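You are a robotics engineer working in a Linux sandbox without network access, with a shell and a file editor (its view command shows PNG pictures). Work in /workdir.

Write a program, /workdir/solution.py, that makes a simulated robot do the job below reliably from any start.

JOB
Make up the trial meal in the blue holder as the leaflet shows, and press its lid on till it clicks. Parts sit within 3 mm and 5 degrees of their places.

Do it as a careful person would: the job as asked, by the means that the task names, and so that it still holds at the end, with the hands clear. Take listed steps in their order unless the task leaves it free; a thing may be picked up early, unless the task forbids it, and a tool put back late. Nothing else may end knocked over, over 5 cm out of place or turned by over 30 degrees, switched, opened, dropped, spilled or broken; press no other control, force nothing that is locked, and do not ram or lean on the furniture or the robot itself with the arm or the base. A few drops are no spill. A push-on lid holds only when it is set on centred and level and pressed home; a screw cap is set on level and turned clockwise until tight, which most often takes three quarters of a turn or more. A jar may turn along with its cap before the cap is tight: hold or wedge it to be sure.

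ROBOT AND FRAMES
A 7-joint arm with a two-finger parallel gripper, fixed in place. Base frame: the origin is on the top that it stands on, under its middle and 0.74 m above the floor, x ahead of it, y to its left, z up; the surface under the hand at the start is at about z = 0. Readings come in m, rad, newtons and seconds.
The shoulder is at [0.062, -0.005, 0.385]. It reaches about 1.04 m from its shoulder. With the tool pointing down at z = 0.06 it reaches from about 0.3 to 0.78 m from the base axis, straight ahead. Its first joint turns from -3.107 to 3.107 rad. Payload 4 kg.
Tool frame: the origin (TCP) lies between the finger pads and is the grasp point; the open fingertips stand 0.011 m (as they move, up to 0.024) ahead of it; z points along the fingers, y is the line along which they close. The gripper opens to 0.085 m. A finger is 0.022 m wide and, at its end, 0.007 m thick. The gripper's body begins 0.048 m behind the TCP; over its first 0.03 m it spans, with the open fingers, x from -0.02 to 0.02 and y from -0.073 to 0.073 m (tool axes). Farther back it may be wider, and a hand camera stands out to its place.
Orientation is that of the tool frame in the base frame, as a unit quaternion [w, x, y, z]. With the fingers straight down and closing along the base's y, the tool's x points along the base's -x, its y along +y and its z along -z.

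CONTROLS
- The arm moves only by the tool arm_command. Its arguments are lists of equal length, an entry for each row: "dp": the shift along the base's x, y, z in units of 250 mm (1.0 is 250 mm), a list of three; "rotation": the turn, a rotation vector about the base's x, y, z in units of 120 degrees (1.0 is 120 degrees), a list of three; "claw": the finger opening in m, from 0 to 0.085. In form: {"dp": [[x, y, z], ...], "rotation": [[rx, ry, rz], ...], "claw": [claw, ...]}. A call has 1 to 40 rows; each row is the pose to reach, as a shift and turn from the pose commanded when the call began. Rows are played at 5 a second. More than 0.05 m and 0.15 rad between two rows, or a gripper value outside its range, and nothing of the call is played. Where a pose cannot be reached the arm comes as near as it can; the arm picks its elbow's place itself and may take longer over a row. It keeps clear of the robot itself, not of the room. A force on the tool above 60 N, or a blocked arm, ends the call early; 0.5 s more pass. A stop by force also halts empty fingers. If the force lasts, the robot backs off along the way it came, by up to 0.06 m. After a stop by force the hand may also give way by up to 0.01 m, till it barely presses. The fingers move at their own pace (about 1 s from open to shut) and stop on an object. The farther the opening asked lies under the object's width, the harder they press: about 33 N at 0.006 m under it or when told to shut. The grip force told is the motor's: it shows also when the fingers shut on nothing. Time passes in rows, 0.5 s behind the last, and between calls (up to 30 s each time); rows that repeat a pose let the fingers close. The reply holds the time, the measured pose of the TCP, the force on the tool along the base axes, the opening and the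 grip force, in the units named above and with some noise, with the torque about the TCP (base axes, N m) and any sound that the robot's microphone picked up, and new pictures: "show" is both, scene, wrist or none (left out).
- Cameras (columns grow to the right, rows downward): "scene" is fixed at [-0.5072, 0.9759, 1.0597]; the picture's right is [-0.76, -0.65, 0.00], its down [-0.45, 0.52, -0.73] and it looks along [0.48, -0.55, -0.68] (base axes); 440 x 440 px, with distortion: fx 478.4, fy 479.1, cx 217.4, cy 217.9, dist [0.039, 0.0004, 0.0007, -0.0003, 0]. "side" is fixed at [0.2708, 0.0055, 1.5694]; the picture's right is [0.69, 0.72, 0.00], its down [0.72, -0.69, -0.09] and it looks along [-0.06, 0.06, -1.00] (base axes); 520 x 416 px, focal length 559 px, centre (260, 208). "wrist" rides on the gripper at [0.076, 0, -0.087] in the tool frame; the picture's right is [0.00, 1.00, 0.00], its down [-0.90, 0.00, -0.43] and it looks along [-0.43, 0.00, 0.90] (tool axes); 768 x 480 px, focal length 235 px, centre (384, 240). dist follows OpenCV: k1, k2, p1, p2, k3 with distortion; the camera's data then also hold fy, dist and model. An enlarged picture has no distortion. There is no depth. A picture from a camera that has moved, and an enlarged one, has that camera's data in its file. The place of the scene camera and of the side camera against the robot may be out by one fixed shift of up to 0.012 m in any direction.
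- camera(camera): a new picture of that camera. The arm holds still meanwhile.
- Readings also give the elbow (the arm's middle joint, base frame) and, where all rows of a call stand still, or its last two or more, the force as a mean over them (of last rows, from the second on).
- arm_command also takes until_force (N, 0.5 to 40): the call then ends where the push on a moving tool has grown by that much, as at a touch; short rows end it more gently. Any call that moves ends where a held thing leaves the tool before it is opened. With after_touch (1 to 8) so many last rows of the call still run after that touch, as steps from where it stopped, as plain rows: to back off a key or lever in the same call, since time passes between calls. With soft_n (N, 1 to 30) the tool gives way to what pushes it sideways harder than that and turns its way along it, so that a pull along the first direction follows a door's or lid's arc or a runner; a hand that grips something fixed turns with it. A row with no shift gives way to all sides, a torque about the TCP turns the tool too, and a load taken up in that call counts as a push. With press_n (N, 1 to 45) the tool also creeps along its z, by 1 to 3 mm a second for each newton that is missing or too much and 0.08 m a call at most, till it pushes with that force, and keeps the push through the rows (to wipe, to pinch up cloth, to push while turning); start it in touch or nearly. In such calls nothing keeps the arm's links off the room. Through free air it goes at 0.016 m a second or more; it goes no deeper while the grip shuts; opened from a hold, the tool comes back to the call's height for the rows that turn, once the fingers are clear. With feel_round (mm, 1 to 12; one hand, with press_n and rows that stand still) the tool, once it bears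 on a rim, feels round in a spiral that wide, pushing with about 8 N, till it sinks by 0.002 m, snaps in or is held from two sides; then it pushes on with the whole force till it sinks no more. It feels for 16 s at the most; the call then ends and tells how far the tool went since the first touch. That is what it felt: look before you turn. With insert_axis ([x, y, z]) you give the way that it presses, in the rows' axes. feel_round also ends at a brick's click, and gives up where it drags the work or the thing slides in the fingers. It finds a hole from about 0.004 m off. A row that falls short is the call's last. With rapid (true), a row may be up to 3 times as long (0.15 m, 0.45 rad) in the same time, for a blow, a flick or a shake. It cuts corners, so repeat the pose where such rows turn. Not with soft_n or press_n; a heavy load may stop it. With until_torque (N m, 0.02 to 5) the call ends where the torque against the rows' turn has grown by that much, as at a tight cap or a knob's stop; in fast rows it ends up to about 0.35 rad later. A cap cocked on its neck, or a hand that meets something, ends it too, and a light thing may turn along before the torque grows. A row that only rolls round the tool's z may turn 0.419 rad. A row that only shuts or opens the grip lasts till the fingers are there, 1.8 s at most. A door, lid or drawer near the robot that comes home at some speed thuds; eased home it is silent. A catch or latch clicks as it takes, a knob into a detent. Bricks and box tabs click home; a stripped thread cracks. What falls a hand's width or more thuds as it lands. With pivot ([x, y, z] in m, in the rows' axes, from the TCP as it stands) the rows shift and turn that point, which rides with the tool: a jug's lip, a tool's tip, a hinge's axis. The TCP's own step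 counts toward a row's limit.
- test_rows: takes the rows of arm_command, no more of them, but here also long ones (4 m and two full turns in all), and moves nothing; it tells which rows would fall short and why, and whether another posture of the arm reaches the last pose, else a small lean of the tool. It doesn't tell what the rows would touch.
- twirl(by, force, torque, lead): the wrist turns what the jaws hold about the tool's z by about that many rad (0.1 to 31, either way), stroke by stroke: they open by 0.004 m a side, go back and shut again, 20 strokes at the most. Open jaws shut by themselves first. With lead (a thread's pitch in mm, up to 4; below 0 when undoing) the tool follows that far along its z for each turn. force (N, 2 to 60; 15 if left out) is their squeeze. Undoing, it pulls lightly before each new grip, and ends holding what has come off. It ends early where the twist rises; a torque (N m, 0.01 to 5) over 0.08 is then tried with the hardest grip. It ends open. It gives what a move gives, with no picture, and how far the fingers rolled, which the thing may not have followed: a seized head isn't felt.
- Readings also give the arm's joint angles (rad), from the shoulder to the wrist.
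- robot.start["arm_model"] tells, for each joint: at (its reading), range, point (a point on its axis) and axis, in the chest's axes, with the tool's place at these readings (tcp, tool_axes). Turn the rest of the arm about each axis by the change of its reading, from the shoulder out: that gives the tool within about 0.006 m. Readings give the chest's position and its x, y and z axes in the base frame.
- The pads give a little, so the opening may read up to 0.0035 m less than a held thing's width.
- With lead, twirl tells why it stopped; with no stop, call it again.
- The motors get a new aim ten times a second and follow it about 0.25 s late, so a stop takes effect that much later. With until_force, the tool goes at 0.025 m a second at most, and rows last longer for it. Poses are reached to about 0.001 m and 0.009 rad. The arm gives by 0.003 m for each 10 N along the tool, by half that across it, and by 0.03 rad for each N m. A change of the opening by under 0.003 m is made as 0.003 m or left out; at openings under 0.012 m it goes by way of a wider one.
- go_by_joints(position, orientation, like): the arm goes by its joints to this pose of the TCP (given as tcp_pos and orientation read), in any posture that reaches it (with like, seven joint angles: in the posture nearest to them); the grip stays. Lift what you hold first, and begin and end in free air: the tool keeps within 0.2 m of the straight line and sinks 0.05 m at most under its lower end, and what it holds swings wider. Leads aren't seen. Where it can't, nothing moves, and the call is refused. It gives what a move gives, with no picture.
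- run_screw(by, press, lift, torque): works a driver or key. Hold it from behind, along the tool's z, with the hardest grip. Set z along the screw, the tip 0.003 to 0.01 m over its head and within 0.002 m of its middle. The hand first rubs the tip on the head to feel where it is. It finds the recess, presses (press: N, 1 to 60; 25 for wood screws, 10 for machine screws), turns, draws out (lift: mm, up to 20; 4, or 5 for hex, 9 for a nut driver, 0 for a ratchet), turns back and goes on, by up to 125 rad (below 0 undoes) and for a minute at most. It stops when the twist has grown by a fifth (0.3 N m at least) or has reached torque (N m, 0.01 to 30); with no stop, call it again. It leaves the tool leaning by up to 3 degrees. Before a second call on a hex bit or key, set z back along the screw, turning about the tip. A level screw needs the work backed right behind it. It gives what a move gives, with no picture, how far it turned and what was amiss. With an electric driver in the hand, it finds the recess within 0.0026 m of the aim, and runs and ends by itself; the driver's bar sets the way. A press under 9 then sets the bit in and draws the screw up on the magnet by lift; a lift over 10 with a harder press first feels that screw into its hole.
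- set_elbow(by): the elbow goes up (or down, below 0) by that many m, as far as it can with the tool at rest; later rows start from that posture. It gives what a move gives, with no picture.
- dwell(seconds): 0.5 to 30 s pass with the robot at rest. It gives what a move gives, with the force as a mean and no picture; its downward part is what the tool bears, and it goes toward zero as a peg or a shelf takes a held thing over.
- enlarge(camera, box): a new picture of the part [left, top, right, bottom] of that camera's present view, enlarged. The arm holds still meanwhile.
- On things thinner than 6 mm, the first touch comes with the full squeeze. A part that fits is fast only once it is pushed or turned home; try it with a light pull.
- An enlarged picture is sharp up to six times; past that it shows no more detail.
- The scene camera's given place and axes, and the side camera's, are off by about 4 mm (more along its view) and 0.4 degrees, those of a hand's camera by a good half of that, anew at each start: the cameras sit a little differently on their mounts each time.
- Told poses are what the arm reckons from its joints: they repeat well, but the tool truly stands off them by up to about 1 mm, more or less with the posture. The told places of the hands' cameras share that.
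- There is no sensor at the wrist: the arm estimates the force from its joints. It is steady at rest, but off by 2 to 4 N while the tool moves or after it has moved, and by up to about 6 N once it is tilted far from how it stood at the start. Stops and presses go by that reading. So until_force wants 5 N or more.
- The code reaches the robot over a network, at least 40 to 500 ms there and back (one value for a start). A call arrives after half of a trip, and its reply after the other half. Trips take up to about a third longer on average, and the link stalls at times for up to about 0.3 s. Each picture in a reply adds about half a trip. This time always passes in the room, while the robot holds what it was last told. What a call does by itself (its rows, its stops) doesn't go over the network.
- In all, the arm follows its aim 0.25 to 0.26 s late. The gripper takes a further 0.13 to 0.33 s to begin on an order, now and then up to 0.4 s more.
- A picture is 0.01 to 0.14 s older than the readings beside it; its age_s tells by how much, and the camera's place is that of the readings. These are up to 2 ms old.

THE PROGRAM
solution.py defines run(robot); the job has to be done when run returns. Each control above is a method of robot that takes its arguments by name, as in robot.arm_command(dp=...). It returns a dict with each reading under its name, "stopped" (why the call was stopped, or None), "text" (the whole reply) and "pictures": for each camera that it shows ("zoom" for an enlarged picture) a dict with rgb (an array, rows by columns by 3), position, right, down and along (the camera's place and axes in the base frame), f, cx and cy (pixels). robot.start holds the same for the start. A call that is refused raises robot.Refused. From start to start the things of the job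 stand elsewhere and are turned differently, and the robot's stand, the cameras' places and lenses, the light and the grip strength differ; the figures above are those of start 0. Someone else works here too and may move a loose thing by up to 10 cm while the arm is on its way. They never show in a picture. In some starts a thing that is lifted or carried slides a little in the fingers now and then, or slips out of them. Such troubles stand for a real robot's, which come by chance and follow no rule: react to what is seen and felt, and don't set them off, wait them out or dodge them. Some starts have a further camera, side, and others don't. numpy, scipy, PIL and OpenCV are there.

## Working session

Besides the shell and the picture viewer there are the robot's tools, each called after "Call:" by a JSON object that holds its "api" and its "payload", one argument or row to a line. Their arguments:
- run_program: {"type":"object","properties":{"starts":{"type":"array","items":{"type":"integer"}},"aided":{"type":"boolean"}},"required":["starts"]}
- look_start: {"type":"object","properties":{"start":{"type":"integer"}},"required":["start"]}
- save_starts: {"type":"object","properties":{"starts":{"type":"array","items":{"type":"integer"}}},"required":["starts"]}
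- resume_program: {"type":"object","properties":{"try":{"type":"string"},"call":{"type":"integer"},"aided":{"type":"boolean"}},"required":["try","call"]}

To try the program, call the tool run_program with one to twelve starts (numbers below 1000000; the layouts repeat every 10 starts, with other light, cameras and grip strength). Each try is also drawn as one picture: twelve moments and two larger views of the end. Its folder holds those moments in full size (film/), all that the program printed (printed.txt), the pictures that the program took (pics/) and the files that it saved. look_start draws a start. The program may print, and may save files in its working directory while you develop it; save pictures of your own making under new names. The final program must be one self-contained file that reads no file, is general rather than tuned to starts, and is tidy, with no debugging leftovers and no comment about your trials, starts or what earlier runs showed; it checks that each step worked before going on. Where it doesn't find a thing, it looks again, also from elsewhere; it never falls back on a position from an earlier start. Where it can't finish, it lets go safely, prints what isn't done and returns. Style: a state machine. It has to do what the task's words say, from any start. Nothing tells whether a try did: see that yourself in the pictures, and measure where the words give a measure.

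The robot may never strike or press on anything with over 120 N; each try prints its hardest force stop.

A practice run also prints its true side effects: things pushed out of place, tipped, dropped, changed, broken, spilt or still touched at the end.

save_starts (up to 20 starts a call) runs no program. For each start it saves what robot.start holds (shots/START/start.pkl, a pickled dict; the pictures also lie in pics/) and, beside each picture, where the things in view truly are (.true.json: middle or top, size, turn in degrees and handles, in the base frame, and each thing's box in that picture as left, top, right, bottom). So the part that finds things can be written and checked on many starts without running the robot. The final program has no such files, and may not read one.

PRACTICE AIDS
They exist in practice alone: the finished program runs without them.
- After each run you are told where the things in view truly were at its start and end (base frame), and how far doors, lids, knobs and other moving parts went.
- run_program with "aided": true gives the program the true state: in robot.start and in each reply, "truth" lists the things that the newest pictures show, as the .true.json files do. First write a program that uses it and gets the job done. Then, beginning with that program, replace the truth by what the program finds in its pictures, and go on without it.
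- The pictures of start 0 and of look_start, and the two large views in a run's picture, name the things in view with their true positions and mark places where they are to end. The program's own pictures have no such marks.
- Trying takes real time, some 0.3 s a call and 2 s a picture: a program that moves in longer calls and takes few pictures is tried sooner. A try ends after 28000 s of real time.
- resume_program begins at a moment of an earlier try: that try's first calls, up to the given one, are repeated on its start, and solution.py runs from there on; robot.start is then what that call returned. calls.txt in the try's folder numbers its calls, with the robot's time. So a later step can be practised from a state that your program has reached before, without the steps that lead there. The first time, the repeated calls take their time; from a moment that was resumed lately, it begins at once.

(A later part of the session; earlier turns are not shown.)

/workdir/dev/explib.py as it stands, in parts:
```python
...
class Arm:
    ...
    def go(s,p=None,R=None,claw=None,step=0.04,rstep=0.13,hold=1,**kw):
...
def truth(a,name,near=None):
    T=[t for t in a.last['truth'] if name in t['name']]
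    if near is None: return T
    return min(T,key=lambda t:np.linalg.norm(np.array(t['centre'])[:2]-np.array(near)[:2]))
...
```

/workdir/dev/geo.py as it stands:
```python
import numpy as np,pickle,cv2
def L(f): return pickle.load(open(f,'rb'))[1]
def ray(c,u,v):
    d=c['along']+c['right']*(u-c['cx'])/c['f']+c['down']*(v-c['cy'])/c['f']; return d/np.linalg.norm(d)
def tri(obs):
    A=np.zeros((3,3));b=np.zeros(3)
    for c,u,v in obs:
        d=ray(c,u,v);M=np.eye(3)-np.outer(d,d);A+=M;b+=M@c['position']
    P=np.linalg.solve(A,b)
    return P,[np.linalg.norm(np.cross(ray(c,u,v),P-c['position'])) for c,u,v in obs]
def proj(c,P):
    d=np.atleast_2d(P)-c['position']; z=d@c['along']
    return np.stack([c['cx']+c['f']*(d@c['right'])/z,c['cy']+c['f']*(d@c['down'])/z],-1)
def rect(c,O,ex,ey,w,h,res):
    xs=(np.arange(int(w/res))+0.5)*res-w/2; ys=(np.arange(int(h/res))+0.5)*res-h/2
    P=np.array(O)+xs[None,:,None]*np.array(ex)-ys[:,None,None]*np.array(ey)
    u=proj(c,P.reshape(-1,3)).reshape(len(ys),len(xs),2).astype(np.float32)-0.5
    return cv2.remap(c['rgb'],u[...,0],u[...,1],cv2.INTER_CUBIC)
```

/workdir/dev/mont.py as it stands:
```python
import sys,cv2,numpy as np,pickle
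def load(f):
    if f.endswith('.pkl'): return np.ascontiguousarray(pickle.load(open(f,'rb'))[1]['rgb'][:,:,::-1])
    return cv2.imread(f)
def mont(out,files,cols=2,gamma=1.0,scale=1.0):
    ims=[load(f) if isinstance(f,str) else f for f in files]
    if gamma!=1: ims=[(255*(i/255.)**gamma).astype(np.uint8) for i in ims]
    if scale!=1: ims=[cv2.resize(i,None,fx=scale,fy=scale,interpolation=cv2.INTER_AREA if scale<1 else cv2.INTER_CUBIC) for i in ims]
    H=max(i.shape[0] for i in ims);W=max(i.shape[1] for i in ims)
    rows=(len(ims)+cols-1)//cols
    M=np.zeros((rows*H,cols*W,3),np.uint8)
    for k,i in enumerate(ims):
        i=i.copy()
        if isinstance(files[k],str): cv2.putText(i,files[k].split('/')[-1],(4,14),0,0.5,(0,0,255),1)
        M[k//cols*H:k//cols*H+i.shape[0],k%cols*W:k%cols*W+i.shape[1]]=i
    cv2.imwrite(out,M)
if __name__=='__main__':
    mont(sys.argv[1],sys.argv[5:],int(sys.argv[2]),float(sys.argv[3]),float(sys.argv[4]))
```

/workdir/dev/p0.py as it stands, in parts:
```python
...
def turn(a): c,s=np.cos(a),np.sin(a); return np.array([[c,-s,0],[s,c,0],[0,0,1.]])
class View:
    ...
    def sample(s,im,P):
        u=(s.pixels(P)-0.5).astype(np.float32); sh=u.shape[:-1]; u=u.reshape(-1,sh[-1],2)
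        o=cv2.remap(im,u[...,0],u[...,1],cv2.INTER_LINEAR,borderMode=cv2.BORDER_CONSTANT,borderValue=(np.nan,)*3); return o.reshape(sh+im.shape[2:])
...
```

View /workdir/v/a.png

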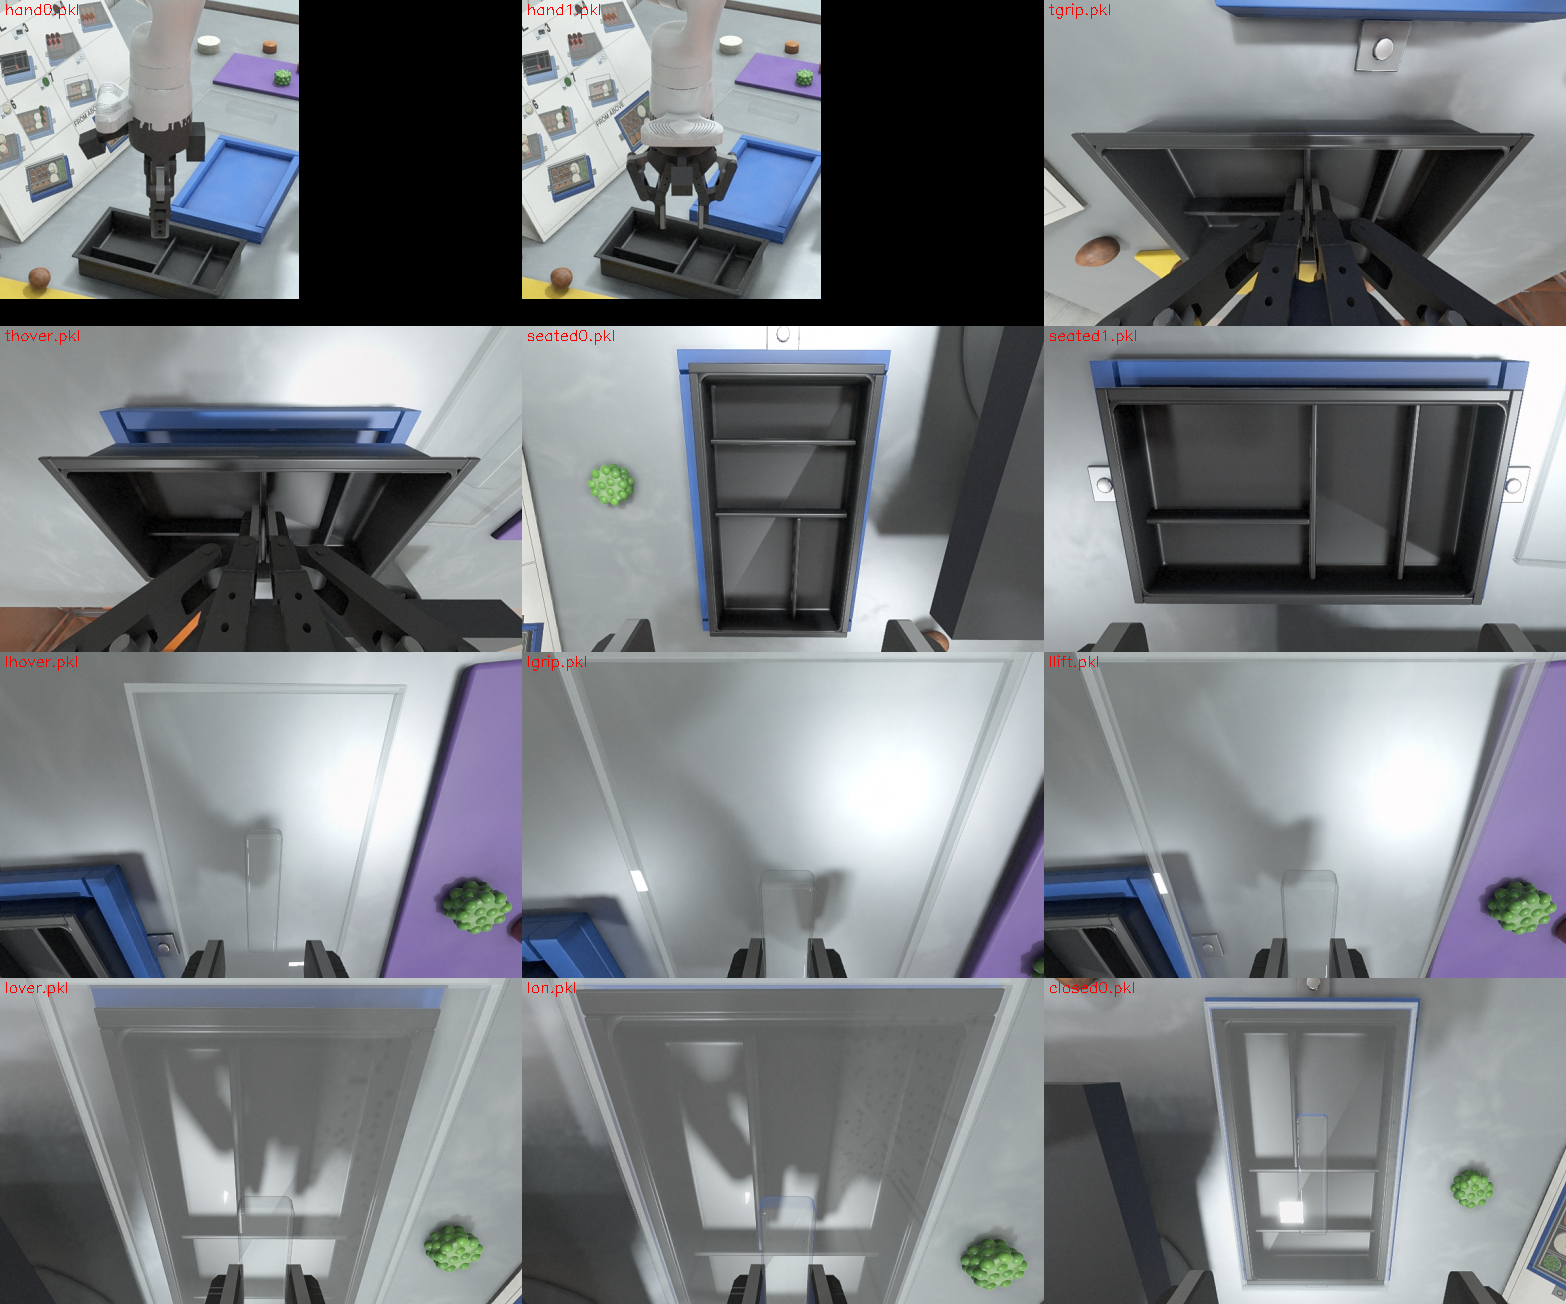

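```bash
cd /workdir; grep -n "" runs/011_start8/calls.txt | sed -n 44,56p; cat dev/explib.py > solution.py; cat >> solution.py <<'E'
def run(robot):
    a=Arm(robot); a.claw=0.0
    import sys; sys.stdout=open('log.txt','w',buffering=1)
    for F in (14,18,22,26,30,35,40):
        o=a.go(a.p-[0,0,0.03],step=0.003,until_force=F); print('PRESS',F,o['tcp_pos'],o['wrist_force'],[k for k in o.keys()][12:],[(t['centre'],t['tilt']) for t in truth(a,'lid')+truth(a,'tray')])
        if 'click' in o['text']: print({k:v for k,v in o.items() if k not in('truth','pictures','text')}); break
    o=a.go(a.p+[0,0,0.012],step=0.003); print('PULL',o['wrist_force'],[(t['centre'],t['tilt']) for t in truth(a,'lid')+truth(a,'tray')])
    o=a.go(a.p-[0,0,0.02],step=0.003,until_force=6)
    a.go(claw=0.04,hold=2); a.go(a.p+[0,0,0.08],step=0.02)
    sys.stdout=sys.__stdout__
E
python3 - <<'E'
import sys; sys.path.insert(0,'dev')
from geo import *
from mont import mont
ims=[]
for k,h in enumerate((0.40413,0.40413)):
    c=L(f'runs/011_start8/hand{k}.pkl'); ex=np.array([np.cos(h),np.sin(h),0])
    im=rect(c,np.array([0.25,0.45,0.16+0.09]),ex,[0,0,1],0.26,0.26,0.0004)[:,:,::-1]; im=(255*(im/255.)**0.6).astype(np.uint8)
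    for x in range(-120,121,20):
        for z in range(-20,220,20): cv2.circle(im,(int(325+x/0.4),int(325-(z-90)/0.4)),3 if x==0 or z==0 else 2,(0,0,255),-1)
    ims.append(im)
mont('v/a.png',ims,2); print(c['along'],c['position'])
E
```

```text
44:44 72.7 s arm_command
45:45 73.0 s enlarge
46:46 77.0 s arm_command
47:47 77.4 s enlarge
48:48 80.2 s arm_command
49:49 81.5 s arm_command
50:50 82.9 s arm_command
51:51 84.2 s arm_command
52:52 85.6 s arm_command
53:53 85.9 s enlarge
54:54 87.9 s arm_command
55:55 90.0 s arm_command
56:56 91.8 s arm_command
[ 0.3341 -0.7812 -0.5274] [-0.1135  1.3248  0.8496]
```

Call:
{"api": "resume_program", "payload": {
  "try": "011_start8",
  "call": 47,
  "aided": true
}}

```text
start 8: the program ran to its end; ended at 100 s after 11 calls; force stops 0; side effects: none; picture: runs/012_start8/film.png
truly, at the start (base frame, m): four-part tray middle [0.28, 0.376, 0.019], turned -179.0 degrees; frozen meatball middle [0.506, 0.662, 0.015], turned -156.0 degrees; frozen meatball middle [0.503, 0.465, 0.015], turned -142.0 degrees; frozen meatball middle [0.411, 0.486, 0.025], turned -13.0 degrees; frozen meatball middle [0.251, 0.509, 0.025], turned 50.0 degrees; frozen meatball middle [0.076, 0.288, 0.015], turned -37.0 degrees; frozen meatball middle [0.193, 0.528, 0.015], turned -118.0 degrees; gravy pellet middle [0.342, -0.349, 0.01], turned 150.0 degrees; gravy pellet middle [0.248, -0.335, 0.01], turned -173.0 degrees; gravy pellet middle [0.249, -0.27, 0.02], turned -14.0 degrees; rice portion middle [0.458, -0.302, 0.012], turned -170.0 degrees; rice portion middle [0.114, -0.345, 0.012], turned -52.0 degrees; pea portion middle [0.275, -0.21, 0.021], turned 53.0 degrees; pea portion middle [0.509, -0.164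, 0.011], turned 55.0 degrees; pea portion middle [0.382, 0.126, 0.011], turned -133.0 degrees; clear lid middle [0.29, -0.067, 0.013], turned -4.0 degrees
truly, at the end (base frame, m): four-part tray middle [0.24, 0.151, 0.027], turned -90.0 degrees; frozen meatball middle [0.506, 0.662, 0.015], turned -156.0 degrees; frozen meatball middle [0.503, 0.465, 0.015], turned -142.0 degrees; frozen meatball middle [0.411, 0.486, 0.025], turned -13.0 degrees; frozen meatball middle [0.251, 0.509, 0.025], turned 50.0 degrees; frozen meatball middle [0.076, 0.288, 0.015], turned -37.0 degrees; frozen meatball middle [0.193, 0.528, 0.015], turned -118.0 degrees; gravy pellet middle [0.342, -0.349, 0.01], turned 150.0 degrees; gravy pellet middle [0.248, -0.335, 0.01], turned -173.0 degrees; gravy pellet middle [0.249, -0.27, 0.02], turned -14.0 degrees; rice portion middle [0.458, -0.302, 0.012], turned -170.0 degrees; rice portion middle [0.114, -0.345, 0.012], turned -52.0 degrees; pea portion middle [0.275, -0.21, 0.021], turned 53.0 degrees; pea portion middle [0.509, -0.164, 0.011], turned 55.0 degrees; pea portion middle [0.382, 0.126, 0.011], turned -133.0 degrees; clear lid middle [0.24, 0.151, 0.052], turned 90.0 degrees
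```

View /workdir/v/a.png

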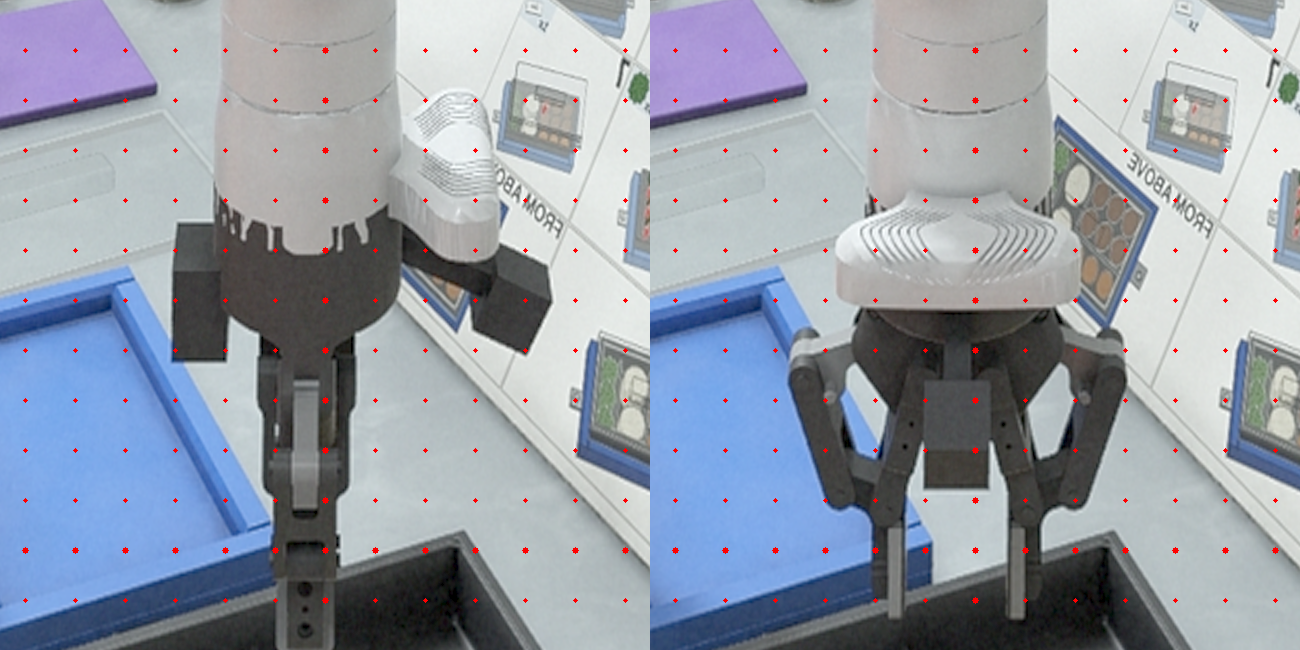

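```bash
cd /workdir; grep -E "^(PRESS|PULL|\{|sound|heard)" runs/012_start8/log.txt | cut -c1-900
```

```text
heard: snap
PRESS 14 [0.2396, 0.1528, 0.0747] [-1.1, -0.4, -0.9] ['chest position', 'chest axes', 'heard', 'stopped in row 10', 'truth', 'pictures'] [([0.24, 0.15, 0.052], 0), ([0.24, 0.15, 0.027], 0)]
PRESS 18 [0.2398, 0.1532, 0.0746] [-1.6, -1.1, 2.3] ['chest position', 'chest axes', 'stopped in row 4', 'truth', 'pictures'] [([0.24, 0.151, 0.052], 0), ([0.24, 0.151, 0.027], 0)]
PRESS 22 [0.2399, 0.1534, 0.0745] [-0.7, -0.7, 3.0] ['chest position', 'chest axes', 'stopped in row 4', 'truth', 'pictures'] [([0.24, 0.151, 0.052], 0), ([0.24, 0.151, 0.027], 0)]
PRESS 26 [0.2399, 0.1534, 0.0743] [-0.5, -1.4, 3.4] ['chest position', 'chest axes', 'stopped in row 5', 'truth', 'pictures'] [([0.24, 0.151, 0.052], 0), ([0.24, 0.151, 0.027], 0)]
PRESS 30 [0.2399, 0.1535, 0.0743] [-1.3, -1.4, 3.2] ['chest position', 'chest axes', 'stopped in row 5', 'truth', 'pictures'] [([0.24, 0.151, 0.052], 0), ([0.24, 0.151, 0.027], 0)]
PRESS 35 [0.2399, 0.1535, 0.0742] [-0.9, -1.7, 3.6] ['chest position', 'chest axes', 'stopped in row 6', 'truth', 'pictures'] [([0.24, 0.151, 0.052], 0), ([0.24, 0.151, 0.027], 0)]
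PRESS 40 [0.2399, 0.1535, 0.0741] [-0.5, -1.2, 2.9] ['chest position', 'chest axes', 'stopped in row 6', 'truth', 'pictures'] [([0.24, 0.151, 0.052], 0), ([0.24, 0.151, 0.027], 0)]
PULL [0.2, 0.3, -0.7] [([0.24, 0.151, 0.063], 0), ([0.24, 0.151, 0.038], 0)]
```

```bash
cd /workdir; cat > dev/s1.py <<'E'
from p0 import *
from mont import mont
import itertools,time
cal=pickle.load(open('dev/cal.pkl','rb'))
def grid(c,ex,ey,w,h,res):
    xs=(np.arange(int(w/res))+0.5)*res-w/2; ys=(np.arange(int(h/res))+0.5)*res-h/2
    return c+xs[None,:,None]*ex-ys[:,None,None]*ey
def meet(pa,da,pb,db):
    n=np.cross(da,db); nn=(n*n).sum(-1); t=(np.cross(pb-pa,db)*n).sum(-1)/nn
    return pa+da*t[...,None], abs(((pb-pa)*n).sum(-1))/np.sqrt(nn)
ims=[];ims2=[]
for s in range(20,30):
    sh,q=cal[s]; V=[View(L(f'runs/010_start{s}/sur{k}.pkl'),sh,q[3:9]) for k in range(1,6)]
    T=turn(q[2]); 
    if T[:2,1]@(q[:2]-[0.06,0])<0: T=turn(q[2]+np.pi)
    c=np.array([q[0],q[1],0]); t0=time.time()
    sift=cv2.SIFT_create(); F=[]
    G=grid(c+T[:,1]*0.33+[0,0,0.13],T[:,0],T[:,1],0.9,0.6,0.0012)
    for v in V:
        im=np.nan_to_num(v.sample(v.rgb.astype(np.float32).mean(2),G)).astype(np.uint8); k,d=sift.detectAndCompute(im,None)
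        if len(k)>1: 
            px=np.array([p.pt for p in k]).round().astype(int); F.append((v,G[px[:,1],px[:,0]]-v.place,d))
    P=[]
    for (va,ra,da),(vb,rb,db) in itertools.combinations(F,2):
        m=[a for a,b in cv2.BFMatcher().knnMatch(da,db,k=2) if a.distance<0.85*b.distance]
        if not m: continue
        X,gap=meet(va.place,ra[[i.queryIdx for i in m]],vb.place,rb[[i.trainIdx for i in m]])
        P.append(X[(gap<0.003)&(X[:,2]>0.02)&(X[:,2]<0.3)])
    P=np.vstack(P); best=None
    for a in np.radians(np.arange(-40,40,1.0)):
        B=T@turn(a); d=(P-c)@B[:,1]-P[:,2]*np.tan(np.radians(30)); n=(abs(d[:,None]-d)<0.004).sum(1); i=n.argmax()
        if best is None or n[i]>best[0]: best=(n[i],a,d[i],abs(d-d[i])<0.005)
    n,a,d,inl=best; B=T@turn(a); u=(P[inl]-c)@B[:,0]; Q=P[inl]; nn=np.linalg.svd(Q-Q.mean(0))[2][2]
    print(s,len(P),n,np.degrees(a).round(),round(d,3),u.min().round(3),u.max().round(3),'lean',np.degrees(np.arcsin(abs(nn[2]))).round(1),round(time.time()-t0,2))
    up=B[:,1]*0.5+np.array([0,0,0.866]); Gb=grid(c+B[:,1]*d+B[:,0]*(u.min()+u.max())/2+up*0.15,B[:,0],up,0.56,0.36,0.0014)
    ims2.append(np.nan_to_num(np.nanmedian([v.sample(v.rgb.astype(np.float32),Gb) for v in V[:4]],0))[:,:,::-1].astype(np.uint8))
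    G=grid(c+T[:,1]*0.05+[0,0,0.025],T[:,0],T[:,1],1.3,0.85,0.0025)
    S=np.array([v.sample(v.rgb.astype(np.float32),G) for v in V]); ims.append(np.nan_to_num(np.nanmin(S,0))[:,:,::-1].astype(np.uint8))
mont('v/a.png',ims,3); mont('v/b.png',ims2,4)
E
python3 dev/s1.py 2>&1 | grep -v Warn
```

```text
  ims2.append(np.nan_to_num(np.nanmedian([v.sample(v.rgb.astype(np.float32),Gb) for v in V[:4]],0))[:,:,::-1].astype(np.uint8))
  S=np.array([v.sample(v.rgb.astype(np.float32),G) for v in V]); ims.append(np.nan_to_num(np.nanmin(S,0))[:,:,::-1].astype(np.uint8))
20 54 42 8.0 0.235 -0.153 0.21 lean 30.6 0.82
21 74 55 6.0 0.226 -0.194 0.166 lean 30.2 0.82
22 61 44 -7.0 0.231 -0.222 0.154 lean 30.1 0.7
23 51 39 -11.0 0.222 -0.318 0.076 lean 30.4 0.67
24 41 33 5.0 0.23 -0.189 0.381 lean 30.1 0.76
25 81 60 -12.0 0.244 -0.178 0.215 lean 29.9 0.8
26 80 64 -5.0 0.235 -0.154 0.19 lean 30.2 0.76
27 97 72 5.0 0.209 -0.197 0.18 lean 30.4 0.89
28 50 33 -6.0 0.211 -0.337 0.109 lean 30.3 0.87
29 71 56 -5.0 0.219 -0.236 0.119 lean 29.8 0.86
```

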